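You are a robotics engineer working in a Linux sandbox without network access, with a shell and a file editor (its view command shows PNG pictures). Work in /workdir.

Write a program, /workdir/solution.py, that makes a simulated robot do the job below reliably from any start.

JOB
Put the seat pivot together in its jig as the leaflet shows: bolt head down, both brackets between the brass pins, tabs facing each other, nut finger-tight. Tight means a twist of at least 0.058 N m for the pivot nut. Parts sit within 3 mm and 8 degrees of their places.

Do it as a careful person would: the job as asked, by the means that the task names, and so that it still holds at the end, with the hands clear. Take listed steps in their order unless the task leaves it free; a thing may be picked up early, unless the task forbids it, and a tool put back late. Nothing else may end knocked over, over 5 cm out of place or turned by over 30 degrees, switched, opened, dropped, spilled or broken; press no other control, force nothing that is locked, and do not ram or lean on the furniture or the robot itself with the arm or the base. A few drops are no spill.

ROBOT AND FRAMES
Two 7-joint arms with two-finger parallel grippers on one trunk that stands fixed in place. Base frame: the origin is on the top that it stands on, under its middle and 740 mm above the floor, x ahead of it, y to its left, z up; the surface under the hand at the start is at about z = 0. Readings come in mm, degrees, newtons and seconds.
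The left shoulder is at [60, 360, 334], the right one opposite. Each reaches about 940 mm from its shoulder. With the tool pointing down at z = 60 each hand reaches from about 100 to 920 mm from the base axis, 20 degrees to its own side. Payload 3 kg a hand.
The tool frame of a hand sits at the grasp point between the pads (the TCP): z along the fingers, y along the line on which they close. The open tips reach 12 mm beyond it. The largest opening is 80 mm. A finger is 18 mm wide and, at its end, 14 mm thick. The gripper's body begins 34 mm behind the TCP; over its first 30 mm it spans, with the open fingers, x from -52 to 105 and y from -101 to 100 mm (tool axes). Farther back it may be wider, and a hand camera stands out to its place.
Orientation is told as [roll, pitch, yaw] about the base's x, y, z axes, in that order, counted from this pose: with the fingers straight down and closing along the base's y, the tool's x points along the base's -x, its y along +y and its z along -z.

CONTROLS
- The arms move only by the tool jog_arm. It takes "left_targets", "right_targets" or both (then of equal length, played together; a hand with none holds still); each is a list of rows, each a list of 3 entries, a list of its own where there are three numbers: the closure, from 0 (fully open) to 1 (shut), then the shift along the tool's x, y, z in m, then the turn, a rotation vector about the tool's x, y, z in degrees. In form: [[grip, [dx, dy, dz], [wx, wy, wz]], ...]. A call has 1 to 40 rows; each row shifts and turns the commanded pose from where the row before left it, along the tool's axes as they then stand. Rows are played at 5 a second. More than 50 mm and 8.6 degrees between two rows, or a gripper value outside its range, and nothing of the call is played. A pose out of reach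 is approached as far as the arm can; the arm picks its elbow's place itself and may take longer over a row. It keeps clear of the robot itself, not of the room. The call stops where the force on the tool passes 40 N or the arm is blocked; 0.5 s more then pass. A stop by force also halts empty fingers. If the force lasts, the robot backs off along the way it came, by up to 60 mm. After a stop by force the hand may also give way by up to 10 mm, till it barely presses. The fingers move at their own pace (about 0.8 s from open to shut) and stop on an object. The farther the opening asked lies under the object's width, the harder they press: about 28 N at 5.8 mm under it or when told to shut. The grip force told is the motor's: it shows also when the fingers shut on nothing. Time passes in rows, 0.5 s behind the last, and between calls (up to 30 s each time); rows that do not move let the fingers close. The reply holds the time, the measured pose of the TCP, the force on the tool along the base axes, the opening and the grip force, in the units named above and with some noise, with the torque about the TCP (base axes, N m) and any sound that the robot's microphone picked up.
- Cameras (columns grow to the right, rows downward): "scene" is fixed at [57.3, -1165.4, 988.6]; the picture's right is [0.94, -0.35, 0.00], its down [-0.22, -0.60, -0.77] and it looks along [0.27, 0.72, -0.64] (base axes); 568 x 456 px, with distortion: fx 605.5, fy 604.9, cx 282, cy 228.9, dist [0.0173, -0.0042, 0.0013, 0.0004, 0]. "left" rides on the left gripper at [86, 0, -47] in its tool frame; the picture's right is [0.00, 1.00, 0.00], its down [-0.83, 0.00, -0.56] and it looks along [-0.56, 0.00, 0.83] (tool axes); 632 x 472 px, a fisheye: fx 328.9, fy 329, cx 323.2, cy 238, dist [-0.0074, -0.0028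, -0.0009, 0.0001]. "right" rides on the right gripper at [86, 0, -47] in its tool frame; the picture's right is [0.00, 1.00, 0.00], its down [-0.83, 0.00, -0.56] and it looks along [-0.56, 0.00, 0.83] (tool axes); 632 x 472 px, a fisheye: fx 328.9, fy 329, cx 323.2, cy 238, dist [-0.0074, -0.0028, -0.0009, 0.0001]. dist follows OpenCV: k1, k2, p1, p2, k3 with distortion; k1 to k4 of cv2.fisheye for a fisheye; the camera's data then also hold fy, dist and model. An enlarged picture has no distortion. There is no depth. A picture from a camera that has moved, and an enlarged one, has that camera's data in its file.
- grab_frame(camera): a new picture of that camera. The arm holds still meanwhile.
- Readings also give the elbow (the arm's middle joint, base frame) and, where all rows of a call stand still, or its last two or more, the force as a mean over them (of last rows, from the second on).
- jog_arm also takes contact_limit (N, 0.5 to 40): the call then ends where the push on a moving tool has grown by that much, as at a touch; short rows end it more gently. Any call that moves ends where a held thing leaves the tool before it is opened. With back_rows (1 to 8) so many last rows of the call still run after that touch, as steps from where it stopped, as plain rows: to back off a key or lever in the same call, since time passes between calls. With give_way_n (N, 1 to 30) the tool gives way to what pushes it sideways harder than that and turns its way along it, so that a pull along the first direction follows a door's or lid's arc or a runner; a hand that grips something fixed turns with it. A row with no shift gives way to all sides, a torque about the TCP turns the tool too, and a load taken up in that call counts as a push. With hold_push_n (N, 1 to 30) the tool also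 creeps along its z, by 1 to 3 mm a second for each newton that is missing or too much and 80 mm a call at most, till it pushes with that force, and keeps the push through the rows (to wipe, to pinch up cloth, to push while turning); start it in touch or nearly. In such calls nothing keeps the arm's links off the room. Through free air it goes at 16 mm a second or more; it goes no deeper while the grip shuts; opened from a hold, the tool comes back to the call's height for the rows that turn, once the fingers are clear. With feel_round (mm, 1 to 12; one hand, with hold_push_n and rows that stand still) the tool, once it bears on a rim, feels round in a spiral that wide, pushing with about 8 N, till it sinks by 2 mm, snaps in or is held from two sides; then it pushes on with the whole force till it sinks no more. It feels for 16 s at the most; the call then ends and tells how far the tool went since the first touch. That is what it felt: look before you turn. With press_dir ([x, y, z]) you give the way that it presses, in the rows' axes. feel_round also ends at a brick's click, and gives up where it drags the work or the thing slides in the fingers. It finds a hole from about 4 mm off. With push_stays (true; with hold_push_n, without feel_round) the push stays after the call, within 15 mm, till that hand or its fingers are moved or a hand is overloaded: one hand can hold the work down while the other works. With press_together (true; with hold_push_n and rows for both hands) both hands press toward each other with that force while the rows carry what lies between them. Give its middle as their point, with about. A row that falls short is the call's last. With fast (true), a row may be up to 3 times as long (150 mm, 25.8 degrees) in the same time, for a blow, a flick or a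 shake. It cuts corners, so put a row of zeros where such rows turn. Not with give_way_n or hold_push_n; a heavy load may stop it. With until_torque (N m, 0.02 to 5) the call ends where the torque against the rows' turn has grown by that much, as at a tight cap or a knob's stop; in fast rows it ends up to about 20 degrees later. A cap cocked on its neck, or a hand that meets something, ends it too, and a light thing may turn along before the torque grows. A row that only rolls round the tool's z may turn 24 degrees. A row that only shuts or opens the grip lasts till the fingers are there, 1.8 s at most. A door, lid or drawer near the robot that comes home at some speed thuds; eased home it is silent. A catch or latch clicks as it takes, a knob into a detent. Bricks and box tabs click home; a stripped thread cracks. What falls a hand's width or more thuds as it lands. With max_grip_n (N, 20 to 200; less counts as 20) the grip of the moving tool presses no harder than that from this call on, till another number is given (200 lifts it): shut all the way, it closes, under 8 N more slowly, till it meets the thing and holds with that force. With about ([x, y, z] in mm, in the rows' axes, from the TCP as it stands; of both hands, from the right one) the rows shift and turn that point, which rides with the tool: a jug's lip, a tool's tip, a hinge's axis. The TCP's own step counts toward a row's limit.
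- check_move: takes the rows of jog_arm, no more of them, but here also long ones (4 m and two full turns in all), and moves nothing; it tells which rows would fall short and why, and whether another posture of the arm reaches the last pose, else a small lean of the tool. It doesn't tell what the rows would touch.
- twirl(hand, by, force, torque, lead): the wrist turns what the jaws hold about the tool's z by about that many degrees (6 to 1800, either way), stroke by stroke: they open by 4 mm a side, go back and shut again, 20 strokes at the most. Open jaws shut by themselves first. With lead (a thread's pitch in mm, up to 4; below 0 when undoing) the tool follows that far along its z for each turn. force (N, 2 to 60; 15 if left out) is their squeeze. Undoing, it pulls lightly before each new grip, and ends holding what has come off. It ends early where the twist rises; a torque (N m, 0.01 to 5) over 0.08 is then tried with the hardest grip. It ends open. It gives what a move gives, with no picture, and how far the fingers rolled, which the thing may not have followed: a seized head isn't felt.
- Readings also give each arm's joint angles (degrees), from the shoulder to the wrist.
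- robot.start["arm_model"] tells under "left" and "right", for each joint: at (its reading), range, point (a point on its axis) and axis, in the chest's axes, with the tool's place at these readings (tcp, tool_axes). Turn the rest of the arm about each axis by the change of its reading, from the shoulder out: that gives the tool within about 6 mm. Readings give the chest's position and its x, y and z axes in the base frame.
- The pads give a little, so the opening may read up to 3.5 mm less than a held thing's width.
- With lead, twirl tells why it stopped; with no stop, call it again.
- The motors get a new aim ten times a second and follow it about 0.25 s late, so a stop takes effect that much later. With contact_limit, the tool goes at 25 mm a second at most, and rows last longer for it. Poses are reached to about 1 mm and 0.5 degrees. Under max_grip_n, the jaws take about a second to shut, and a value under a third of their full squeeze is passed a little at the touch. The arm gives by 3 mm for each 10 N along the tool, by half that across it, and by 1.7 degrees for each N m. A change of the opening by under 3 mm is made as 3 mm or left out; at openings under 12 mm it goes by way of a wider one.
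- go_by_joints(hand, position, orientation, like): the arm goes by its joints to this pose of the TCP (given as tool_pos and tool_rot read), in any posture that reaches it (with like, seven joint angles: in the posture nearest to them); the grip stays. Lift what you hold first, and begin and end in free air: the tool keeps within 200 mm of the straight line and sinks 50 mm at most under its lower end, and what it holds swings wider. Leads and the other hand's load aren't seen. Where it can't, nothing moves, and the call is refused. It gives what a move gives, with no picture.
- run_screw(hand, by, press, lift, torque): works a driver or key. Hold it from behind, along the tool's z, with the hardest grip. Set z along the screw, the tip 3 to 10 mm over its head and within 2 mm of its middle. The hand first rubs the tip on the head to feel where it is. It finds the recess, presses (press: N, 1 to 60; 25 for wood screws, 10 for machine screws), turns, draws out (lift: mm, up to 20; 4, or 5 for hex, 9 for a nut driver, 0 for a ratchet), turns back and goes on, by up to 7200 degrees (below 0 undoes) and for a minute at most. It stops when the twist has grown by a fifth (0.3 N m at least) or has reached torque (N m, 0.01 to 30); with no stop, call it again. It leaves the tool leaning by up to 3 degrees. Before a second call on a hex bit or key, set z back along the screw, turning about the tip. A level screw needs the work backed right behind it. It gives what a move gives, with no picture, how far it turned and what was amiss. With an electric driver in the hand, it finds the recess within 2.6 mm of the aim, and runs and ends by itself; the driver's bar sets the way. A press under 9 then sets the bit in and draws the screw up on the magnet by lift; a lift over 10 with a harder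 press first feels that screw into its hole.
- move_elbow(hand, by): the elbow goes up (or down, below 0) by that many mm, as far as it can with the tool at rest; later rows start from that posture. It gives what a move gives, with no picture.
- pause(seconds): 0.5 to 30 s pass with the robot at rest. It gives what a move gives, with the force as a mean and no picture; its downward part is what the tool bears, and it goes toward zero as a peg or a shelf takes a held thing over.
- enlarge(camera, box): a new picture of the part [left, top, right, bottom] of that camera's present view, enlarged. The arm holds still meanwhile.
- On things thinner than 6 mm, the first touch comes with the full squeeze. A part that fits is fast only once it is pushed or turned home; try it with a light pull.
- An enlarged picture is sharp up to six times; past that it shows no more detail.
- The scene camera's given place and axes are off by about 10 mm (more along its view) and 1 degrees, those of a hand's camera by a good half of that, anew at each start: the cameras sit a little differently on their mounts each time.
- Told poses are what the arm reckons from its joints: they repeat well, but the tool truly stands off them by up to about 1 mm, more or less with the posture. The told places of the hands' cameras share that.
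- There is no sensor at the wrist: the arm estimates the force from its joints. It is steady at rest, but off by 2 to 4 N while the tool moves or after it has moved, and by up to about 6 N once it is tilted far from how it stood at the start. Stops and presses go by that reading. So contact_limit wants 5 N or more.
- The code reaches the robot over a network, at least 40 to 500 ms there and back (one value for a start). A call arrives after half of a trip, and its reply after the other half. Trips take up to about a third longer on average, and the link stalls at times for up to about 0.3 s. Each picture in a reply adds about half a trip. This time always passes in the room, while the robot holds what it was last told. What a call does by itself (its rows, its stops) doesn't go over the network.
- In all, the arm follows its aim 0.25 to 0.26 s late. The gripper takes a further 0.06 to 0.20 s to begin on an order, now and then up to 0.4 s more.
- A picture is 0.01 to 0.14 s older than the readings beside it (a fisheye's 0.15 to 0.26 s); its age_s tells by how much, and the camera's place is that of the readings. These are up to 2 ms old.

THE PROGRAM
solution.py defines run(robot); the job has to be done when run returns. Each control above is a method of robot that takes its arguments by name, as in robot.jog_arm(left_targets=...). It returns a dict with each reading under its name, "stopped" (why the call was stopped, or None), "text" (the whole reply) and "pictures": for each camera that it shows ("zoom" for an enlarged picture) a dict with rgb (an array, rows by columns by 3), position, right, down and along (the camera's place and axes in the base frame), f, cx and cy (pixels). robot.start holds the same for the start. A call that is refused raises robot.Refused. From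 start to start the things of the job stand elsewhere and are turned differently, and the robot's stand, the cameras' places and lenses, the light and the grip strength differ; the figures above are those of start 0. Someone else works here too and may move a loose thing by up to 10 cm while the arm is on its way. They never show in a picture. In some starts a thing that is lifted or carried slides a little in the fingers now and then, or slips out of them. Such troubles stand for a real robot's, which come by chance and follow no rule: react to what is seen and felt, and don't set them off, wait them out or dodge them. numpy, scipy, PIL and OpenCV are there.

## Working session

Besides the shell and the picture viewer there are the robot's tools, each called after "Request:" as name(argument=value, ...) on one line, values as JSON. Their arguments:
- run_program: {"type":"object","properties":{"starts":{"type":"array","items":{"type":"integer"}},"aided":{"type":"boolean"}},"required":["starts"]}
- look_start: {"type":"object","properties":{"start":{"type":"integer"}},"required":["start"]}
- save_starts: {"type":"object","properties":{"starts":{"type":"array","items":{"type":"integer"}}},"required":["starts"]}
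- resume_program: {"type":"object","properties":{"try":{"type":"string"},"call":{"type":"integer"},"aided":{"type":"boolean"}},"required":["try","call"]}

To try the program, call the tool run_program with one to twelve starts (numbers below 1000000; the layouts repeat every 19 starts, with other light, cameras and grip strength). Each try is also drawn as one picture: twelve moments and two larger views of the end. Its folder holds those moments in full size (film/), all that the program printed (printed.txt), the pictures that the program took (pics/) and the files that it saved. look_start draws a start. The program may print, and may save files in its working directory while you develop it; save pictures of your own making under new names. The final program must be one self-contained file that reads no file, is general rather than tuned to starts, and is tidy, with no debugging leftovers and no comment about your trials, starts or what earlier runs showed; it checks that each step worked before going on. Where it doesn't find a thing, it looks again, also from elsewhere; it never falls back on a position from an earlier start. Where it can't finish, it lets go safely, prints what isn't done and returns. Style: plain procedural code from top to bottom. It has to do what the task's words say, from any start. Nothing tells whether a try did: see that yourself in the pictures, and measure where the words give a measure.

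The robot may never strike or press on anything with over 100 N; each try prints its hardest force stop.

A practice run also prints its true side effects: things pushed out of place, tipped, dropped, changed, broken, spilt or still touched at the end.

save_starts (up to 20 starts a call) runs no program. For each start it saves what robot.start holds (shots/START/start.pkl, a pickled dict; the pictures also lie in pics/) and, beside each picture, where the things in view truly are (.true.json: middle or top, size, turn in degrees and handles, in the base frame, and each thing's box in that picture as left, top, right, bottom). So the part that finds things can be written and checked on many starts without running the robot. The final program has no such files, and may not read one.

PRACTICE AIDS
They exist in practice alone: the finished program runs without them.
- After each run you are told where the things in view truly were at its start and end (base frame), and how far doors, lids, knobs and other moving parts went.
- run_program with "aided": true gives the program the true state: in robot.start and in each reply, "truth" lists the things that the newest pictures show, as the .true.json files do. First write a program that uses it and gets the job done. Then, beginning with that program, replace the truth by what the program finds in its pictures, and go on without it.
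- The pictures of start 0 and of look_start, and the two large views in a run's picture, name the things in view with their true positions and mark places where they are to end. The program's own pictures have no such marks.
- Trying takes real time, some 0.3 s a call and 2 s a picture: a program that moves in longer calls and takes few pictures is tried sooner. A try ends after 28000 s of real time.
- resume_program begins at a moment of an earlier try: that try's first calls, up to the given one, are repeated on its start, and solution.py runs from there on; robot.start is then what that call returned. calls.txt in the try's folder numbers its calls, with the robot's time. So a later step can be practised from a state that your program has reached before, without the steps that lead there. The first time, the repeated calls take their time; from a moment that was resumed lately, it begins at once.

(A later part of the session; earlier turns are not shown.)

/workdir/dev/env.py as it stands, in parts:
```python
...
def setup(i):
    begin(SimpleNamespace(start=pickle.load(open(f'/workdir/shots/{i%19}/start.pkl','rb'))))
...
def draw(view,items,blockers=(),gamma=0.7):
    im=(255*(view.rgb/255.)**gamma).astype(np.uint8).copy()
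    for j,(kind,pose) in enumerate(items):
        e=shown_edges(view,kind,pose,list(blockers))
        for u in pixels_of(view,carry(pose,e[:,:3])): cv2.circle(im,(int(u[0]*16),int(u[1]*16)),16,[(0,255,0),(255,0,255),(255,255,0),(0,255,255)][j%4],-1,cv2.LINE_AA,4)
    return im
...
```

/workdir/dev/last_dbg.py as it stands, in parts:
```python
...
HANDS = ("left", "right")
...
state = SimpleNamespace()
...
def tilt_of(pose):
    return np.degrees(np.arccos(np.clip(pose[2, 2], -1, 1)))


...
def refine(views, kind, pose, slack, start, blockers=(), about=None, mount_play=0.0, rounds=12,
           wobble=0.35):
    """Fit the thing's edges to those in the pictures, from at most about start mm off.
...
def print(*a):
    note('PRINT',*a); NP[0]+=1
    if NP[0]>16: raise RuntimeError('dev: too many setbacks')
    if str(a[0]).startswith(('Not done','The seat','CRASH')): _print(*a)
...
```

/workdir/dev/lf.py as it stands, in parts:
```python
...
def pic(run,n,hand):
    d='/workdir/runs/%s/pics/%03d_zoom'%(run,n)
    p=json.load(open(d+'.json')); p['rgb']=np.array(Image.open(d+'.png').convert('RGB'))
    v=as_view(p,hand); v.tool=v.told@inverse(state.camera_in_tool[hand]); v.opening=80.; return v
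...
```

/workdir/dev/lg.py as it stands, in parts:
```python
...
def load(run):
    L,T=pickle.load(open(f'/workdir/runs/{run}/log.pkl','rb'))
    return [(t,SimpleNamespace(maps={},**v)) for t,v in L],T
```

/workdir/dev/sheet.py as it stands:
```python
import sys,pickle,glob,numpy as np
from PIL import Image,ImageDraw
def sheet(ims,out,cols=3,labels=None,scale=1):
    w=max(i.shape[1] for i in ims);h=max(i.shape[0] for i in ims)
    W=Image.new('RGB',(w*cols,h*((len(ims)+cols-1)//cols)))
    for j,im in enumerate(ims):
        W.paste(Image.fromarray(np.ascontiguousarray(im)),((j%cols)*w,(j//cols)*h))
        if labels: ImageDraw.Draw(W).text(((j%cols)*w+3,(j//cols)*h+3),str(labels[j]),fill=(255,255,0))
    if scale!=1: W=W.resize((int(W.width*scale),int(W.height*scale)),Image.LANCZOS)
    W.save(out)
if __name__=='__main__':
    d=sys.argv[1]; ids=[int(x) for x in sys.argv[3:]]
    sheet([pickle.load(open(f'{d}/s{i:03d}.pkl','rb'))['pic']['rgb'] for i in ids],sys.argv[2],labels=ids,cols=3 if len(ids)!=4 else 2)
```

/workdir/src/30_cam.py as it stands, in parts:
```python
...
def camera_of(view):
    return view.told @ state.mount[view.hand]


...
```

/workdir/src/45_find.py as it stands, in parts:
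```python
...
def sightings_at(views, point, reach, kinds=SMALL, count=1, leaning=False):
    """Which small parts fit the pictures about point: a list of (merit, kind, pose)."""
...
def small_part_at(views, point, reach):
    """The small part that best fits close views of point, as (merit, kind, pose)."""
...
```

View /workdir/v/a.png

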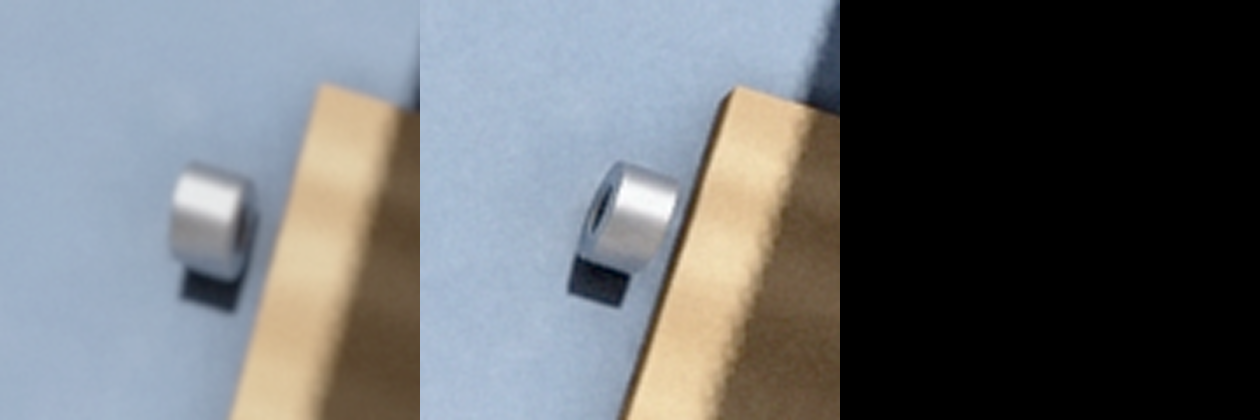

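```bash
cd /workdir/dev; cat > t120b.py <<'E'
from lf import *
from sheet import sheet
run='054_start120'; setup(120)
state.mount,state.things=pickle.load(open('cache/s120.pkl','rb'))
P=np.array([191,-95,9.]); ims=[]
N=sorted(int(os.path.basename(f).split('_')[0]) for f in glob.glob('/workdir/runs/%s/pics/*_zoom.png'%run))
print([n for n in N if 450<n<470 or 800<n<822])
for n in N:
    if n<330: continue
    p=json.load(open('/workdir/runs/%s/pics/%03d_zoom.json'%(run,n))); o=np.array(p['position']); a=np.array(p['along']); q=o+a*(8-o[2])/a[2]
    if p['f']>1500 and o[2]<260: print(n,q[:2].round().astype(int).tolist(),end='; ')
print()
for n in (458,810):
  for hand in HANDS:
    v=pic(run,n,hand); v.target=P
    r=sightings_at([v],P,10,count=2); print(n,hand,[(round(m,2),k,p[:3,3],round(tilt_of(p))) for m,k,p in r[:3]])
    ims.append(draw(v,[(k,p) for m,k,p in r[:1]]))
sheet(ims,'/workdir/v/a.png',4,scale=.5)
E
time python3 t120b.py
```

```text
[453, 458, 802, 805, 810, 815, 816, 819, 820]
330 [247, -330]; 366 [313, -44]; 370 [336, -94]; 374 [300, -98]; 379 [355, -48]; 383 [309, -50]; 387 [382, -49]; 390 [396, -124]; 393 [321, -124]; 426 [602, -559]; 430 [554, -573]; 441 [840, -785]; 445 [654, -803]; 453 [242, -96]; 458 [193, -109]; 471 [355, -58]; 474 [294, -55]; 477 [408, -60]; 481 [347, -58]; 520 [573, 31]; 523 [581, 38]; 538 [343, 219]; 542 [304, 229]; 545 [339, -61]; 550 [569, -525]; 555 [448, -151]; 586 [540, -256]; 589 [477, -256]; 595 [492, -141]; 598 [446, -188]; 603 [550, -780]; 606 [501, -795]; 609 [556, -616]; 613 [506, -630]; 619 [207, -4]; 624 [173, -49]; 627 [308, 3]; 630 [292, -45]; 638 [386, -74]; 642 [331, -62]; 645 [229, -26]; 650 [178, -17]; 657 [605, -783]; 663 [557, -797]; 673 [287, -491]; 708 [271, -452]; 717 [292, -415]; 733 [496, -441]; 736 [561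, -513]; 739 [550, -574]; 742 [600, -571]; 745 [552, -585]; 748 [473, -396]; 780 [493, 227]; 787 [630, 202]; 790 [570, 195]; 793 [628, 181]; 796 [565, 180]; 799 [572, 32]; 802 [581, 39]; 805 [251, -95]; 810 [202, -109]; 837 [556, -605]; 840 [506, -619]; 846 [669, -784]; 850 [596, -791]; 854 [584, -778]; 860 [594, -803]; 863 [546, -816]; 871 [847, -794]; 874 [621, -808]; 877 [779, -723]; 880 [614, -780]; 883 [559, -768]; 889 [551, -78]; 893 [488, -78]; 924 [401, -279]; 928 [350, -368]; 934 [405, -93]; 937 [331, -91]; 942 [537, -327]; 947 [465, -124]; 950 [447, -186]; 955 [297, -46]; 958 [301, -98]; 990 [568, -526]; 996 [493, -146]; 999 [301, 266]; 1002 [290, 205]; 1008 [543, -555]; 1011 [494, -569]; 1017 [581, 270]; 1045 [425, 286]; 1051 [563, 259]; 1059 [607, -704]; 1062 [557, -719]; 1072 [379, -333]; 1076 [344, -337]; 
458 left [(np.float64(1.04), 'spacer', array([191.1, -95.1,   8.7]), 90), (np.float64(1.01), 'spacer', array([191.1, -95.1,   8.8]), 90), (np.float64(0.39), 'nut', array([202.9, -96. ,   7.8]), 104)]
458 right [(np.float64(0.68), 'spacer', array([ 191.5, -105.7,   10.5]), 90), (np.float64(0.65), 'spacer', array([ 190.8, -105.4,   10.4]), 90)]
810 left [(np.float64(0.97), 'spacer', array([191.2, -95.1,   9. ]), 90), (np.float64(0.96), 'spacer', array([191.2, -95.1,   9. ]), 90), (np.float64(0.51), 'nut', array([200.8, -99.6,   7.8]), 104)]
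810 right [(np.float64(0.67), 'spacer', array([ 191.7, -105.6,   10.4]), 90), (np.float64(0.66), 'spacer', array([ 191.6, -105.6,   10.3]), 90), (np.float64(0.54), 'nut', array([ 201.8, -108. ,    7.2]), 104)]
real	0m5.915s
user	0m5.893s
sys	0m0.184s
```

View /workdir/v/a.png

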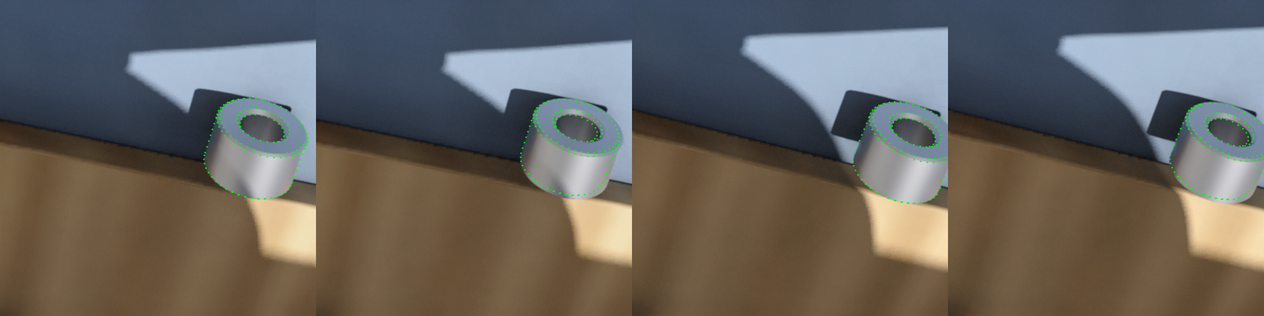

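```bash
cd /workdir/dev; cat > t120c.py <<'E'
from lf import *
from sheet import sheet
run='054_start120'; setup(120)
state.mount,state.things=pickle.load(open('cache/s120.pkl','rb'))
P=np.array([191,-95,9.]); ims=[]
def centre(v,z=9):
    c=camera_of(v); d=c[:3,:3]@np.r_[(np.array(v.rgb.shape[1::-1])/2-v.middle)/v.focal,1]; return c[:3,3]+d*(z-c[2,3])/d[2]
for n in (453,458,805,810):
    v=pic(run,n,'left'); Q=centre(v); v.target=Q
    r=sightings_at([v],Q,10,count=2); print(n,Q,camera_of(v)[:3,3],[(round(m,2),k,p[:3,3],round(tilt_of(p))) for m,k,p in r[:3]])
    ims.append(draw(v,[(k,p) for m,k,p in r[:1]]))
    r=sightings_at([v],Q,20,count=2); print('   wide',[(round(m,2),k,p[:3,3],round(tilt_of(p))) for m,k,p in r[:3]])
sheet(ims,'/workdir/v/a.png',4,scale=.5)
N=sorted(int(os.path.basename(f).split('_')[0]) for f in glob.glob('/workdir/runs/%s/pics/*_zoom.png'%run))
for n in N:
    if n<360: continue
    p=json.load(open('/workdir/runs/%s/pics/%03d_zoom.json'%(run,n)))
    if p['f']>1200 and p['position'][2]<280: print(n,centre(pic(run,n,'left'))[:2].round().astype(int).tolist(),end='; ')
E
time python3 t120c.py; sed -n 1,231p ../src/35_vision.py
```

```text
453 [190.7 -95.9   9. ] [129.8 -97.1 177.2] [(np.float64(0.72), 'spacer', array([206.2, -92.7,   8.7]), 90), (np.float64(0.36), 'spacer', array([203.8, -92.9,   8.7]), 90), (np.float64(0.25), 'nut', array([205.5, -90.7,   7.8]), 104)]
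   wide [(np.float64(0.86), 'spacer', array([210.5, -92.8,   8.7]), 90), (np.float64(0.77), 'spacer', array([208.2, -92.7,   8.8]), 90), (np.float64(0.32), 'nut', array([211.8, -92.4,   7.7]), 104)]
458 [209.8 -93.2   9. ] [ 191.9 -203.5  151.8] [(np.float64(0.42), 'spacer', array([194.6, -92.4,   8.9]), 90), (np.float64(0.4), 'spacer', array([194.3, -96. ,   8.8]), 90)]
   wide [(np.float64(0.99), 'spacer', array([191.1, -95.1,   8.8]), 90), (np.float64(0.9), 'spacer', array([191.1, -95.1,   8.8]), 90)]
805 [198.6 -95.3   9. ] [138.2 -96.7 177.5] [(np.float64(0.58), 'spacer', array([210. , -92.1,   8.7]), 90), (np.float64(0.57), 'spacer', array([211.9, -92.3,   8.9]), 90), (np.float64(0.34), 'nut', array([209.4, -91.4,   7.7]), 104)]
   wide [(np.float64(0.58), 'spacer', array([210. , -92.1,   8.7]), 90), (np.float64(0.57), 'spacer', array([211.9, -92.3,   8.9]), 90), (np.float64(0.34), 'nut', array([209.4, -91.4,   7.7]), 104)]
810 [213.1 -93.1   9. ] [ 204.7 -202.9  151.5] [(np.float64(0.45), 'nut', array([200.9, -99.5,   7.9]), 104)]
   wide [(np.float64(0.9), 'spacer', array([191.2, -95.1,   9. ]), 90), (np.float64(0.9), 'spacer', array([191.2, -95.1,   9. ]), 90)]
366 [273, -44]; 370 [299, -93]; 374 [259, -94]; 379 [315, -47]; 383 [276, -44]; 387 [350, -74]; 390 [343, -123]; 393 [356, -132]; 426 [565, -558]; 430 [569, -548]; 441 [701, -783]; 445 [678, -772]; 453 [191, -96]; 458 [210, -93]; 471 [316, -56]; 474 [304, -52]; 477 [371, -60]; 481 [369, -79]; 520 [594, 13]; 523 [598, 19]; 538 [305, 220]; 542 [290, 218]; 545 [331, -101]; 550 [606, -525]; 555 [406, -149]; 586 [503, -254]; 589 [505, -265]; 595 [463, -166]; 598 [469, -174]; 603 [512, -780]; 606 [515, -768]; 609 [517, -615]; 613 [518, -604]; 619 [177, -28]; 624 [163, -15]; 627 [300, -35]; 630 [302, -60]; 638 [349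, -73]; 642 [358, -68]; 645 [189, -25]; 650 [165, -41]; 657 [567, -782]; 663 [559, -769]; 673 [294, -450]; 708 [303, -424]; 717 [304, -409]; 733 [459, -440]; 736 [554, -549]; 739 [548, -558]; 742 [564, -570]; 745 [567, -560]; 748 [434, -394]; 780 [442, 227]; 787 [578, 203]; 790 [577, 205]; 793 [576, 180]; 796 [587, 162]; 799 [593, 14]; 802 [596, 20]; 805 [199, -95]; 810 [213, -93]; 837 [518, -604]; 840 [520, -593]; 846 [618, -783]; 850 [607, -772]; 854 [608, -776]; 860 [557, -801]; 863 [551, -795]; 871 [703, -793]; 874 [657, -807]; 877 [672, -795]; 880 [576, -779]; 883 [579, -784]; 889 [513, -77]; 893 [517, -83]; 924 [364, -277]; 928 [365, -274]; 934 [352, -92]; 937 [354, -111]; 942 [499, -326]; 947 [458, -161]; 950 [449, -179]; 955 [289, -83]; 958 [266, -96]; 990 [606, -525]; 996 [455, -145]; 999 [293, 229]; 1002 [289, 219]; 1008 [505, -554]; 1011 [509, -544]; 1017 [609, 270]; 1045 [374, 285]; 1051 [511, 260]; 1059 [568, -703]; 1062 [570, -693]; 1072 [328, -333]; 1076 [320, -331]; # ---------------------------------------------------------------- measuring in pictures

def tone_of(view, blur):
    """The picture's log colours, in which an edge is as strong in shade as in the sun."""
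    if blur not in view.maps:
        view.maps[blur] = cv2.GaussianBlur(np.log(view.rgb.astype(np.float32) + 15), (0, 0), blur)
    return view.maps[blur]


def own_hand(view):
    return placed(view.tool, HAND_BODY[:1] + fingers(view.opening))


def hidden(solids, eye, points, depth):
    """Which points are seen from eye only through more than depth of a solid."""
    result = np.zeros(len(points), bool)
    start = points + 1.5 * unit(eye - points)
    for solid in solids:
        frame, half, _ = solid
        local = (start - frame[:3, 3]) @ frame[:3, :3]
        run = (eye - start) @ frame[:3, :3] + 1e-9
        one, two = (-half + depth - local) / run, (half - depth - local) / run
        enter = np.maximum(np.minimum(one, two).max(1), 0)
        leave = np.minimum(np.maximum(one, two).min(1), 1)
        hit = np.flatnonzero((enter < leave) & ~result)
        if len(hit):
            parts = np.linspace(enter[hit], leave[hit], 7)[1:-1, :, None]
            inside = distance_to([solid], start[hit] + parts * (eye - start[hit]))
            result[hit] = inside.min(0) < -depth
    return result


def facing(edges, eye):
    """The edges that face the eye, which is given in their own frame."""
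    sight = eye - edges[:, :3]
    first, second = (edges[:, 6:9] * sight).sum(1) > 0, (edges[:, 9:12] * sight).sum(1) > 0
    return edges[np.where(edges[:, 12] > 0, first != second, first | second)]


def shown_edges(view, kind, pose, blockers):
    """The edges of a thing at pose that this view shows, in the thing's frame."""
    eye = camera_of(view)[:3, 3]
    edges = facing(EDGES[kind], carry(inverse(pose), eye))
    points = carry(pose, edges[:, :3])
    keep = in_frame(view, pixels_of(view, points))
    edges, points = edges[keep], points[keep]
    return edges[~(hidden(placed(pose, SOLIDS[kind]), eye, points, 0.6)
                   | hidden(blockers + own_hand(view), eye, points, -0.5))]


def plan_of(view, plane, count, cell, screens=()):
    """The picture laid onto the x-y plane of a pose, and where that plane is truly seen."""
    ticks = cell * np.arange(-count, count + 1)
    grid = carry(plane, np.stack(np.broadcast_arrays(ticks[None], ticks[:, None], 0), -1))
    pixels = pixels_of(view, grid).astype(np.float32)
    eye = camera_of(view)[:3, 3]
    shrink = cell * view.focal[0] / np.linalg.norm(plane[:3, 3] - eye)
    tone = tone_of(view, float(np.clip(round(shrink * 0.8) / 2, 0.5, 6)))
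    plan = cv2.remap(tone, pixels[..., 0], pixels[..., 1], cv2.INTER_LINEAR,
                     borderMode=cv2.BORDER_REPLICATE)
    coarse = grid[::3, ::3]
    covered = hidden(own_hand(view) + list(screens), eye, coarse.reshape(-1, 3), -0.5)
    covered = np.kron(covered.reshape(coarse.shape[:2]), np.ones((3, 3), bool))
    covered = covered[:len(ticks), :len(ticks)]
    return plan, in_frame(view, pixels, 2) & ~covered


def gradients(plan):
    """The squares and the product of the colour gradient's two components."""
    plan = cv2.GaussianBlur(plan, (0, 0), 0.6)
    gx, gy = cv2.Scharr(plan, -1, 1, 0) / 16, cv2.Scharr(plan, -1, 0, 1) / 16
    return (gx * gx).sum(2), (gx * gy).sum(2), (gy * gy).sum(2)


def edge_maps(plan, seen):
    """For twelve directions: how well each cell shows an edge that runs that way."""
    xx, xy, yy = gradients(plan)
    strength = (xx + yy) / (xx + yy + 0.2 ** 2)
    across = np.arctan2(2 * xy, xx - yy) / 2
    maps = np.stack([strength * np.sin(across - a) ** 12 for a in np.arange(12) * np.pi / 12])
    maps = [(m + cv2.dilate(m, np.ones((3, 3)))) / 2 for m in maps.astype(np.float32)]
    maps = maps - 0.7 * np.mean(maps, 0)
    return np.where(seen, maps, 0.1).astype(np.float32)


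def search(views, kind, poses, reach, cell, count=1, plane=None, blockers=None, screens=()):
    """Slide the thing, in each of the poses, up to reach along a plane (a level one if none
    is given). Returns the best places as (score, pose)."""
    if plane is None:
        plane = shift(*carry(poses[0], EDGES[kind][:, :3].mean(0)))
    to_plane, slide = inverse(plane), int(np.ceil(reach / cell))
    templates = []
    for view in views:
        eye = carry(to_plane, camera_of(view)[:3, 3])
        templates.append([])
        for pose in poses:
            edges = (shown_edges(view, kind, pose, blockers) if blockers is not None else
                     facing(EDGES[kind], carry(inverse(pose), camera_of(view)[:3, 3])))
            edges = moved_edges(to_plane @ pose, edges)
            ends = np.stack([edges[:, :3], edges[:, :3] + 0.1 * edges[:, 3:6]]) - eye
            ends = eye[:2] - ends[..., :2] * eye[2] / ends[..., 2:]
            way = np.arctan2(*(ends[1] - ends[0]).T[::-1]) * 12 / np.pi
            rows = np.c_[np.round(way) % 12, np.round(ends[0] / cell)].astype(int)
            rows = rows[np.sort(np.unique(rows, axis=0, return_index=True)[1])]
            templates[-1].append(rows[::1 + len(rows) // 130])
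    size = max(np.abs(rows[:, 1:]).max(initial=0) for each in templates for rows in each)
    maps = [edge_maps(*plan_of(view, plane, size + slide, cell, screens)) for view in views]
    found = []
    for i, pose in enumerate(poses):
        score = np.zeros((2 * slide + 1,) * 2, np.float32)
        for layers, each in zip(maps, templates):
            for way, x, y in each[i] + (0, size, size):
                score += layers[way, y:y + 2 * slide + 1, x:x + 2 * slide + 1]
        score /= max(1, sum(len(each[i]) for each in templates))
        for _ in range(min(count, 3)):
            y, x = np.unravel_index(score.argmax(), score.shape)
            found.append((float(score[y, x]), plane @ shift(cell * (x - slide), cell * (y - slide))
                          @ to_plane @ pose))
            score[max(0, y - 4):y + 5, max(0, x - 4):x + 5] = -1
    best = []
    for score, pose in sorted(found, key=lambda pair: -pair[0]):
        if all(apart(kind, pose, other) > 3 * cell for _, other in best):
            best.append((score, pose))
            if len(best) == count:
                break
    return best


def apart(kind, one, other):
    """How far the thing's points lie apart in two poses, at the most."""
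    points = EDGES[kind][::25, :3]
    return np.linalg.norm(carry(one, points) - carry(other, points), axis=1).max()


def edge_offsets(view, pixels, normals, sigma):
    """Look for edges across the model's. Returns their offsets, weights and supports."""
    blur = float(np.clip(round(sigma / 2) / 2, 1, 3))
    step = 0.6 * blur
    marks = step * np.arange(-int(3 * sigma / step) - 3, int(3 * sigma / step) + 4)
    sideways = np.c_[-normals[:, 1], normals[:, 0]]
    lines = []
    for side in (-3, -1.5, 0, 1.5, 3):
        at = pixels[:, None] + marks[:, None] * normals[:, None] + side * sideways[:, None]
        at = at.astype(np.float32)
        lines.append(cv2.remap(tone_of(view, blur), at[..., 0], at[..., 1], cv2.INTER_CUBIC,
                               borderMode=cv2.BORDER_REPLICATE))
    profile = np.mean(lines, 0)
    slope = np.linalg.norm(profile[:, 2:] - profile[:, :-2], axis=2) * 2.1
    slant = np.linalg.norm(lines[3] - lines[1], axis=2)[:, 2:-2] * 0.83 * blur
    before, here, after = slope[:, :-2], slope[:, 1:-1], slope[:, 2:]
    peak = (here > before) & (here >= after)
    offset = marks[2:-2] + peak * step / 2 * (before - after) / np.minimum(
        before - 2 * here + after, -1e-9)
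    votes = peak * here ** 2 / (here ** 2 + 0.12 ** 2 + (2.5 * slant) ** 2)
    votes *= np.exp(-offset ** 2 / (2 * sigma ** 2))
    total = votes.sum(1) + 1e-9
    mean = (votes * offset).sum(1) / total
    spread = (votes * (offset - mean[:, None]) ** 2).sum(1) / total
    return mean, total / (total + 0.2) / (1 + spread / (0.5 * sigma) ** 2), votes.max(1)


def nudged(pose, change):
    return pose @ shift(*change[:3]) @ turn(*change[3:6])


def refine(views, kind, pose, slack, start, blockers=(), about=None, mount_play=0.0, rounds=12,
           wobble=0.35):
    """Fit the thing's edges to those in the pictures, from at most about start mm off.

    slack tells how far it may shift along and turn about the axes of the pose about (its
    own if none is given). Several views may each be off by about wobble mm. With mount_play
    the camera's seat on its hand is fitted too. Returns the share of the edges that the
    pictures bear out, and the pose.
    """
    hand = views[0].hand
    mount = state.mount[hand]
    about = pose if about is None else about
    inner = inverse(about) @ pose
    wobble *= len(views) > 1
    prior = np.r_[slack, mount_play * np.array([6, 6, 6, 0.7, 0.7, 0.7]), [wobble] * 2 * len(views)]
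    free = np.flatnonzero(prior)
    x, support = np.zeros(len(prior)), [0.0]
    for done in np.minimum(1, np.arange(rounds) / (rounds - 3)):
        now = nudged(about, x) @ inner
        square, pull, support = np.diag(prior[free] ** -2.0), -x[free] / prior[free] ** 2, []
        for k, view in enumerate(views):
            edges = shown_edges(view, kind, now, list(blockers))
            if len(edges) < 8:
                continue
            seen = moved_edges(inverse(camera_of(view)) @ now, edges)
            scale = view.focal[0] / np.median(seen[:, 2])
            pixels = project(view, seen[:, :3])
            runs = (project(view, seen[:, :3] + 0.01 * seen[:, 3:6]) - pixels) / 0.01 / scale
            normals = unit(runs)[:, ::-1] * (-1, 1)
            rates = normals[:, :, None] * view.focal[0] / seen[:, 2:3, None]
            rates = np.c_[rates[..., 0], -(rates[..., 0] * seen[:, :2]).sum(1) / seen[:, 2]]
            own = rates @ (inverse(camera_of(view)) @ nudged(about, x))[:3, :3]
            slopes = np.zeros((len(edges), len(prior)))
            slopes[:, :3] = rates @ (inverse(camera_of(view)) @ about)[:3, :3]
            slopes[:, 3:6] = np.radians(np.cross(carry(inner, edges[:, :3]), own))
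            slopes[:, 6:12] = -np.c_[rates, np.radians(np.cross(seen[:, :3], rates))]
            slopes[:, 12 + 2 * k:14 + 2 * k] = scale * normals
            finest = max(1.0, 0.13 * scale)
            sigma = max(finest, start * scale) ** (1 - done) * finest ** done
            offsets, weights, votes = edge_offsets(
                view, pixels + scale * x[12 + 2 * k:14 + 2 * k], normals, sigma)
            weights *= np.minimum(1, (runs ** 2).sum(1) * 4) / sigma ** 2
            square += slopes[:, free].T @ (weights[:, None] * slopes[:, free])
            pull += slopes[:, free].T @ (weights * offsets)
            support += list(votes)
        x[free] += np.linalg.solve(square, pull)
        state.mount[hand] = nudged(mount, x[6:12])
    return float(np.sum(support) / (len(support) + 10)), nudged(about, x) @ inner


def cell_for(view, point):
    return max(0.45, 2.2 * np.linalg.norm(camera_of(view)[:3, 3] - point) / view.focal[0])


def match(view, kind, poses, plane, reach, slack, blockers=(), about=None):
    """Search along the plane, then refine the first pose and the best finds about the plane's
    origin, or the pose about. Returns the best (support, pose)."""
    cell = cell_for(view, plane[:3, 3])
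    guesses = [poses[0]] + [pose for _, pose in search([view], kind, poses, reach, cell, 3, plane,
                                                       list(blockers))]
    about = shift(*plane[:3, 3]) if about is None else about
    fits = [refine([view], kind, guess, slack, 1.5 * cell, blockers,
                   guess @ inverse(poses[0]) @ about) for guess in guesses]
    return max(fits, key=lambda fit: fit[0] + 0.02 * (fit is fits[0]))


real	0m13.793s
user	0m13.484s
sys	0m0.373s
```

View /workdir/v/a.png

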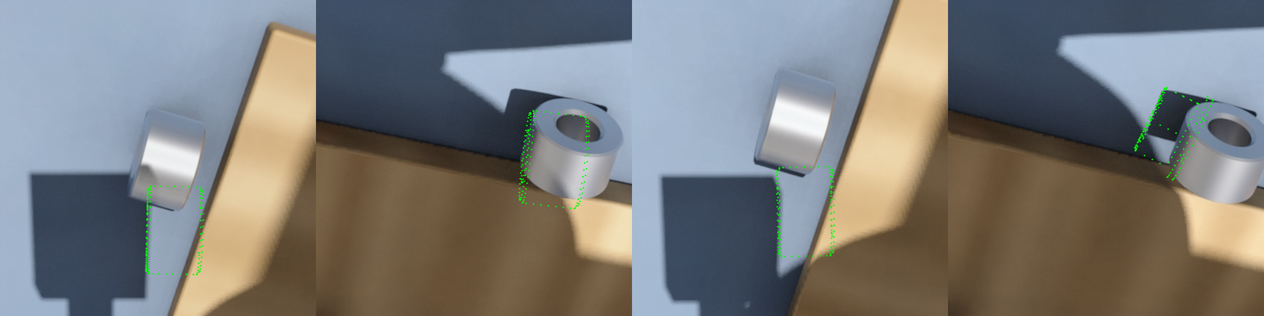

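```bash
cd /workdir/dev; cat > t120d.py <<'E'
from lf import *
run='054_start120'; setup(120)
state.mount,state.things=pickle.load(open('cache/s120.pkl','rb'))
def centre(v,z=9):
    c=camera_of(v); d=c[:3,:3]@np.r_[(np.array(v.rgb.shape[1::-1])/2-v.middle)/v.focal,1]; return c[:3,3]+d*(z-c[2,3])/d[2]
for a,b in ((453,458),(805,810)):
    V=[pic(run,n,'left') for n in (a,b)]; Q=centre(V[0])
    for reach in (7,10):
        t=time.process_time(); m,k,p=small_part_at(V,Q,reach); print(a,reach,round(m,2),k,p[:3,3],round(tilt_of(p)),round(time.process_time()-t,1))
    print(' one view at truth',refine(V[:1],'spacer',p,(2,2,.5,0,0,6),.8)[0],[(round(m,2),k,p[:3,3]) for m,k,p in sightings_at(V[:1],p[:3,3],0,count=6)[:3]])
E
python3 t120d.py; cd ..; sed -n 1,35p src/00_head.py; grep -n "def check_time" -A6 src/*.py; sed -n 1,162p src/25_move.py
```

```text
453 7 0.85 spacer [191.  -95.    8.8] 90 8.2
453 10 0.85 spacer [191.  -95.    8.8] 90 7.6
 one view at truth 0.356868714094162 [(np.float64(0.62), 'spacer', array([190.7, -94.5,   9.5])), (np.float64(0.59), 'spacer', array([191. , -94.6,   9.2])), (np.float64(0.43), 'spacer', array([196.3, -93. ,   8.8]))]
805 7 0.82 spacer [191.2 -94.9   9.1] 90 12.8
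805 10 0.82 spacer [191.2 -94.9   9.1] 90 12.4
 one view at truth 0.37594422698020935 [(np.float64(0.66), 'spacer', array([191.3, -94.5,   9.3])), (np.float64(0.62), 'spacer', array([191.3, -94.5,   9.3])), (np.float64(0.52), 'spacer', array([195.6, -95.7,   9.2]))]
"""Assemble the seat pivot in its jig.

Order, from the leaflet: bolt (head in the hexagon pocket), lower bracket (tab
up), washer, spacer, tube, spacer, washer, upper bracket (tab down), nut.

Lengths are in mm and angles in degrees. A pose is a 4 x 4 matrix, in the base
frame unless its name says otherwise.
"""
from functools import cache
from types import SimpleNamespace

import cv2
import numpy as np
from scipy.optimize import least_squares
from scipy.spatial.transform import Rotation

HANDS = ("left", "right")
OTHER = {"left": "right", "right": "left"}

# What the program knows: the robot, its last readings and the things it has seen.
state = SimpleNamespace()


class Setback(Exception):
    """A step did not work. It may be tried again."""


class GiveUp(Exception):
    """The job cannot be finished."""


class Refusal(Setback):
    """The robot refused a call, and nothing moved."""


src/25_move.py:6:def check_time():
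src/25_move.py-7-    if state.reading["clock"] > TIME_LIMIT:
src/25_move.py-8-        raise GiveUp("it takes too long")
src/25_move.py-9-
src/25_move.py-10-
src/25_move.py-11-def command(name, **arguments):
src/25_move.py-12-    """Call one of the robot's controls and keep its readings."""
# ---------------------------------------------------------------- moving

TIME_LIMIT = 2400.0


def check_time():
    if state.reading["clock"] > TIME_LIMIT:
        raise GiveUp("it takes too long")


def command(name, **arguments):
    """Call one of the robot's controls and keep its readings."""
    try:
        reply = getattr(state.robot, name)(**arguments)
    except state.robot.Refused as refusal:
        raise Refusal("%s was refused: %s" % (name, refusal))
    if "left_tool_pos" in reply:
        state.reading = reply
    return reply


def joints_of(hand):
    return np.array(state.reading[hand + "_joint angles"], float)


def tool_pose(hand):
    roll, pitch, yaw = state.reading[hand + "_tool_rot"]
    return (shift(*state.reading[hand + "_tool_pos"])
            @ turn(z=yaw) @ turn(y=pitch) @ turn(x=roll) @ turn(y=180))


def rows_through(hand, poses, length=45.0):
    rows, start = [], tool_pose(hand)
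    for end in poses:
        for pose in steps(start, end, length, 8.0):
            way = inverse(start) @ pose
            rows.append([state.grip[hand], (way[:3, 3] / 1000).tolist(), twist_of(way).tolist()])
            start = pose
    return rows


def play(hand, rows, **options):
    """Play rows of any number. Returns why they were stopped, or None."""
    for i in range(0, len(rows), 40):
        stopped = command("jog_arm", **{hand + "_targets": rows[i:i + 40]}, **options)["stopped"]
        if stopped:
            return stopped
    return None


def still(hand, count=1):
    return [[state.grip[hand], [0.0] * 3, [0.0] * 3]] * count


def glide(hand, *poses, length=45.0):
    """Move the tool in straight lines through free air."""
    for way in (poses, poses[-1:]):
        stopped = play(hand, rows_through(hand, way, length) + still(hand))
        if stopped:
            break
        if np.linalg.norm(tool_pose(hand)[:3, 3] - poses[-1][:3, 3]) < 4:
            return
    raise Setback("the %s hand did not get there: %s" % (hand, stopped))


def press(hand, goal, step, limit=6.0):
    """Move slowly to goal. Returns whether something was met on the way."""
    return bool(play(hand, rows_through(hand, [goal], step) + still(hand), contact_limit=limit))


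def creep(hand, goal):
    """Move slowly to goal, close past things."""
    if np.linalg.norm((goal - tool_pose(hand))[:3, 3]) > 5 and press(hand, goal, 5, 10):
        raise Setback("the %s hand was stopped on its way" % hand)


def by_joints(hand, joints):
    """Go to a posture in one joint move. Returns False where the robot refuses it."""
    pose, before = pose_at(hand, joints), joints_of(hand)
    angles = Rotation.from_matrix((pose @ turn(y=180))[:3, :3]).as_euler("xyz", True)
    try:
        stopped = command("go_by_joints", hand=hand, position=pose[:3, 3].tolist(),
                          orientation=angles.tolist(), like=joints.tolist())["stopped"] or ""
    except Refusal as refusal:
        note("refused", hand, joints.round(), pose[:3, 3].round(), arm_room(hand, joints[None], True)[0].round(), str(refusal)[26:200])
        return False
    if "force" in stopped or "blocked" in stopped:
        state.bumps += 1
        if state.bumps > 3:
            raise GiveUp("the %s arm runs into something" % hand)
        by_joints(hand, before)
    if stopped or np.linalg.norm(tool_pose(hand)[:3, 3] - pose[:3, 3]) > 8:
        raise Setback("the %s arm was stopped: %s" % (hand, stopped))
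    return True


def follow(hand, end):
    """Keep to the straight joint move to end, in stretches. One that is refused is jogged, if
    it is a short last one or does not lead closer to the robot itself."""
    swing = np.abs(end - joints_of(hand)) * (1, 1, 1, 1, 1, 1, 0.6)
    way = np.linspace(joints_of(hand), end, int(np.ceil(swing.max() / 6 - 0.15)) + 1)[1:]
    while len(way):
        longest = int(np.ceil(len(way) / np.ceil(len(way) / 12)))
        for count in sorted({longest, (longest + 1) // 2, min(longest, 2)}, reverse=True):
            if by_joints(hand, way[count - 1]):
                break
        else:
            rest = inverse(tool_pose(hand)) @ pose_at(hand, end)
            now, then = arm_room(hand, np.array([joints_of(hand), way[count - 1]]), True)[:, 1]
            if np.linalg.norm(rest[:3, 3]) < 160 and np.linalg.norm(twist_of(rest)) < 20:
                count = len(way)
            elif then < min(70, now - 3):
                raise Setback("the %s arm may not go there" % hand)
            glide(hand, *[pose_at(hand, joints) for joints in way[:count]], length=25)
            note("jogged", joints_of(hand) - way[count - 1])
        way = way[count:]


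def go_to_posture(hand, goal):
    creep(hand, open_air(hand, tool_pose(hand)))
    try:
        for end in joint_way(hand, goal):
            follow(hand, end)
    except Setback:
        if state.held[hand] is None or holding(hand):
            state.unreached[hand].append(goal)
        raise


def park(hand):
    if np.abs(joints_of(hand) - PARKED)[:6].max() > 15:
        go_to_posture(hand, PARKED)


def travel(hand, *poses):
    """Go to the first pose, in a posture that also passes through the others."""
    park(OTHER[hand])
    cost, goal = best_posture(hand, (open_air(hand, poses[0]), *poses))
    if not np.isfinite(cost):
        raise Setback("out of the %s arm's reach" % hand)
    go_to_posture(hand, goal)
    creep(hand, poses[0])


def set_opening(hand, opening):
    state.grip[hand] = float(np.clip(1 - opening / 80, 0, 1))
    play(hand, still(hand, 2))


def begin(robot):
    state.robot, state.reading = robot, robot.start
    state.grip = dict.fromkeys(HANDS, 0.0)
    state.held = dict.fromkeys(HANDS)
    state.unreached = {hand: [] for hand in HANDS}
    state.mount = {hand: np.eye(4) for hand in HANDS}
    state.camera_in_tool = {
        hand: inverse(tool_pose(hand)) @ as_view(robot.start["pictures"][hand], hand).told
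        for hand in HANDS}
    state.things, state.leads, state.visits, state.lost_at = [], [], [], None
    state.bumps = 0
```

```bash
cd /workdir; sed -n '/^def fingers/,/^def tool_pose/p;/^def obstacles/,/^def gap_to/p' src/20_arm.py | head -120; grep -n "SOLIDS\[\"jig\"\] =" -B3 -A6 src/15_shapes.py; grep -n "SOLIDS\[\"bolt\"\] =" -A3 src/15_shapes.py; grep -n "left the\|stopped" runs/054_start118/calls.txt | head; sed -n 60,100p runs/054_start118/calls.txt | tr '\n' ';'
```

```text
def fingers(opening):
    solids = []
    for side in (turn(), turn(z=180)):
        solids.append(block((-9, opening / 2, -10), (9, opening / 2 + 14, 12), pose=side))
        solids.append(block((-11, opening / 2 + 5, -36), (11, opening / 2 + 26, -10), pose=side))
    return solids


def spin(axis, angles):
    """Rotation matrices about the y (1) or the z (2) axis."""
    c, s = np.cos(np.radians(angles)), np.sin(np.radians(angles))
    i, j = (axis + 1) % 3, (axis + 2) % 3
    result = np.zeros((len(c), 3, 3))
    result[:, axis, axis] = 1
    result[:, i, i], result[:, i, j], result[:, j, i], result[:, j, j] = c, -s, s, c
    return result


def shoulder_of(hand):
    return np.array([60.0, -360.0 * SIDE[hand], 334.0])


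def chain(hand, joints):
    """For rows of joint angles: each link's axes, a point on each joint, and the TCP."""
    axes = [spin(2, SIDE[hand] * joints[:, 0])]
    for i in range(1, 7):
        axes.append(axes[-1] @ (spin(1, joints[:, i]) if i % 2
                                else spin(2, SIDE[hand] * joints[:, i])))
    shoulder = np.tile(shoulder_of(hand), (len(joints), 1))
    elbow = shoulder + axes[2] @ UPPER_ARM
    wrist = elbow + axes[3] @ FOREARM
    tcp = wrist + axes[5] @ WRIST_TO_TCP
    return axes, [shoulder, shoulder, shoulder, elbow, wrist, wrist, tcp]


def pose_at(hand, joints):
    axes, points = chain(hand, joints[None])
    pose = shift(*points[6][0])
    pose[:3, :3] = axes[6][0]
    return pose


def limit_room(hand, joints):
    """How far the joints are from their stops, and the elbow from being stretched."""
    low, high = np.array(state.robot.start["arm_model"][hand]["range"]).T
    return np.minimum(np.minimum(joints - low, high - joints).min(-1), joints[..., 3] - 36)


def postures(hand, pose):
    """The joint angles that reach pose, sampled over the last joint's range."""
    low, high = np.array(state.robot.start["arm_model"][hand]["range"]).T
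    last = np.tile(np.arange(low[6], high[6], 2.0), 4)
    wrist_way = np.tile(np.repeat([1, -1], len(last) // 4), 2)
    shoulder_way = np.repeat([1, -1], len(last) // 2)
    sixth = pose[:3, :3] @ spin(2, -SIDE[hand] * last)
    reach = pose[:3, 3] - sixth @ WRIST_TO_TCP - shoulder_of(hand)
    a, b = np.linalg.norm(UPPER_ARM), np.linalg.norm(FOREARM)
    bend = ((reach ** 2).sum(1) - a * a - b * b) / (2 * a * b)
    fourth = np.degrees(np.arccos(np.clip(bend, -1, 1)) + np.arccos(UPPER_ARM @ FOREARM / a / b))
    in_fourth = spin(1, -fourth) @ UPPER_ARM + FOREARM
    in_sixth = np.einsum("nij,ni->nj", sixth, reach)
    slope = in_fourth[:, 2] / np.hypot(in_sixth[:, 0], in_sixth[:, 2])
    pitch = np.degrees(np.arctan2(-in_sixth[:, 0], in_sixth[:, 2])
                       + wrist_way * np.arccos(np.clip(slope, -1, 1)))
    in_fifth = np.einsum("nij,nj->ni", spin(1, pitch), in_sixth)
    roll = np.degrees(np.arctan2(0, in_fourth[:, 0]) - np.arctan2(in_fifth[:, 1], in_fifth[:, 0]))
    third = sixth @ spin(1, -pitch) @ spin(2, -roll) @ spin(1, -fourth)
    swing = np.degrees(np.arctan2(shoulder_way * third[:, 1, 2], shoulder_way * third[:, 0, 2]))
    lift = shoulder_way * np.degrees(np.arccos(np.clip(third[:, 2, 2], -1, 1)))
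    swivel = np.degrees(np.arctan2(shoulder_way * third[:, 2, 1], -shoulder_way * third[:, 2, 0]))
    joints = np.c_[SIDE[hand] * swing, lift, SIDE[hand] * swivel, fourth,
                   SIDE[hand] * roll, pitch, last]
    joints = low + (joints - low) % 360
    return joints[(np.abs(bend) < 1) & (np.abs(slope) < 1) & (joints < high).all(1)]


def track(hand, joints, pose):
    """Move each posture to a pose nearby with the least joint motion; also tell the miss."""
    for _ in range(3):
        axes, points = chain(hand, joints)
        left = Rotation.from_matrix(pose[:3, :3] @ axes[6].transpose(0, 2, 1)).as_rotvec()
        error = np.c_[pose[:3, 3] - points[6], 300 * left]
        columns = []
        for i in range(7):
            axis = axes[i][:, :, 1] if i % 2 else SIDE[hand] * axes[i][:, :, 2]
            columns.append(np.c_[np.cross(axis, points[6] - points[i]), 300 * axis])
        jacobian = np.stack(columns, -1)
        square = jacobian @ jacobian.transpose(0, 2, 1) + 100 * np.eye(6)
        push = np.linalg.solve(square, error[..., None])
        joints = joints + np.degrees((jacobian * push).sum(1))
    return joints, np.linalg.norm(error, axis=1)


def link_balls(hand, joints):
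    """Middles and radii of balls that cover the arm, from its foot to the hand."""
    axes, points = chain(hand, joints)
    layout = [(0, 0, (0, 0, -280), 75), (0, 0, (0, 0, -200), 65), (0, 0, (0, 0, -110), 62),
              (0, 0, (0, -55, 0), 65), (0, 0, (0, 55, 0), 65),
              (1, 0, (0, 0, 110), 62), (1, 0, (0, 0, 210), 62),
              (3, 3, (0, -50, 0), 62), (3, 3, (0, 50, 0), 62), (3, 3, (-82, 0, 80), 62),
              (4, 4, (0, 0, -210), 62), (4, 4, (0, 60, -110), 55),
              (4, 4, (0, 60, 0), 58), (4, 4, (0, 0, 0), 56),
              (5, 4, (-88, 0, -25), 52), (5, 4, (-88, 0, 45), 50)]
    middles = [points[joint] + axes[link] @ np.array(place, float)
               for link, joint, place, _ in layout]
    return np.stack(middles, 1), np.array([ball[3] for ball in layout])


def obstacles(leave_out=()):
def obstacles(leave_out=()):
    """The solids of the room and of the things that lie about."""
    """The solids of the room and of the things that lie about."""
    solids = list(FIXTURES)
    solids = list(FIXTURES)
    for thing in state.things:
    for thing in state.things:
        if not any(thing is other for other in leave_out):
        if not any(thing is other for other in leave_out):
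            solids += placed(thing.pose, SOLIDS[thing.kind])
            solids += placed(thing.pose, SOLIDS[thing.kind])
165-     rim(rectangle(-59.7, -49.7, 109.7, 79.7), 9.8, 10)]
166-    + [rim(arc((x, y), 5.3, 0, 360, 30), 12, 3) for x in (-49, 99) for y in (-39, 69)]
167-    + [lathe([(3.9, 30), (3.9, 102)], 6, x, y) for x, y in PINS])
168:SOLIDS["jig"] = ([block((-60, -50, 0), (110, 80, 10)), block((-24, -24, 10), (82, 66, PLATE_TOP))]
169-                 + [post(x, y, 5.3, 10, 13) for x in (-49, 99) for y in (-39, 69)]
170-                 + [post(x, y, 4, PLATE_TOP, PIN_TOP) for x, y in PINS])
171-
172-EDGES["board"] = np.vstack(
173-    [slab(rectangle(-110, -55, 110, 55), 0, 8, 6), rim(arc(CUP, 16, 0, 360, 40), 30, 3),
174-     rim(arc(CUP, 8.25, 360, 0, 40), 30, 3)]
161:SOLIDS["bolt"] = [post(0, 0, 4, -95, 0), post(0, 0, 7, -BOLT_LENGTH, -95)]
162-
163-EDGES["jig"] = np.vstack(
164-    [rim(rectangle(-24, -24, 82, 66), PLATE_TOP, 4), rim(hexagon(7.7)[::-1], PLATE_TOP, 1.5),
60 100.6 s go_by_joints;61 103.1 s go_by_joints;62 105.5 s go_by_joints;63 106.4 s go_by_joints;64 109.5 s go_by_joints;65 112.7 s go_by_joints;66 113.5 s jog_arm;67 113.7 s enlarge;68 116.3 s go_by_joints;69 117.1 s jog_arm;70 117.3 s enlarge;71 119.5 s go_by_joints;72 120.3 s jog_arm;73 120.5 s enlarge;74 123.3 s go_by_joints;75 124.2 s jog_arm;76 124.3 s enlarge;77 126.6 s go_by_joints;78 127.4 s jog_arm;79 127.6 s enlarge;80 160.3 s go_by_joints;81 162.8 s go_by_joints;82 165.3 s go_by_joints;83 168.5 s go_by_joints;84 171.3 s go_by_joints;85 172.2 s jog_arm;86 172.3 s enlarge;87 174.6 s jog_arm;88 176.0 s go_by_joints;89 176.8 s jog_arm;90 176.9 s enlarge;91 179.0 s jog_arm;92 180.9 s jog_arm;93 182.1 s jog_arm;94 183.4 s jog_arm;95 185.0 s jog_arm;96 187.1 s jog_arm;97 187.2 s enlarge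;98 187.9 s enlarge;99 190.9 s go_by_joints;100 191.3 s jog_arm;
```

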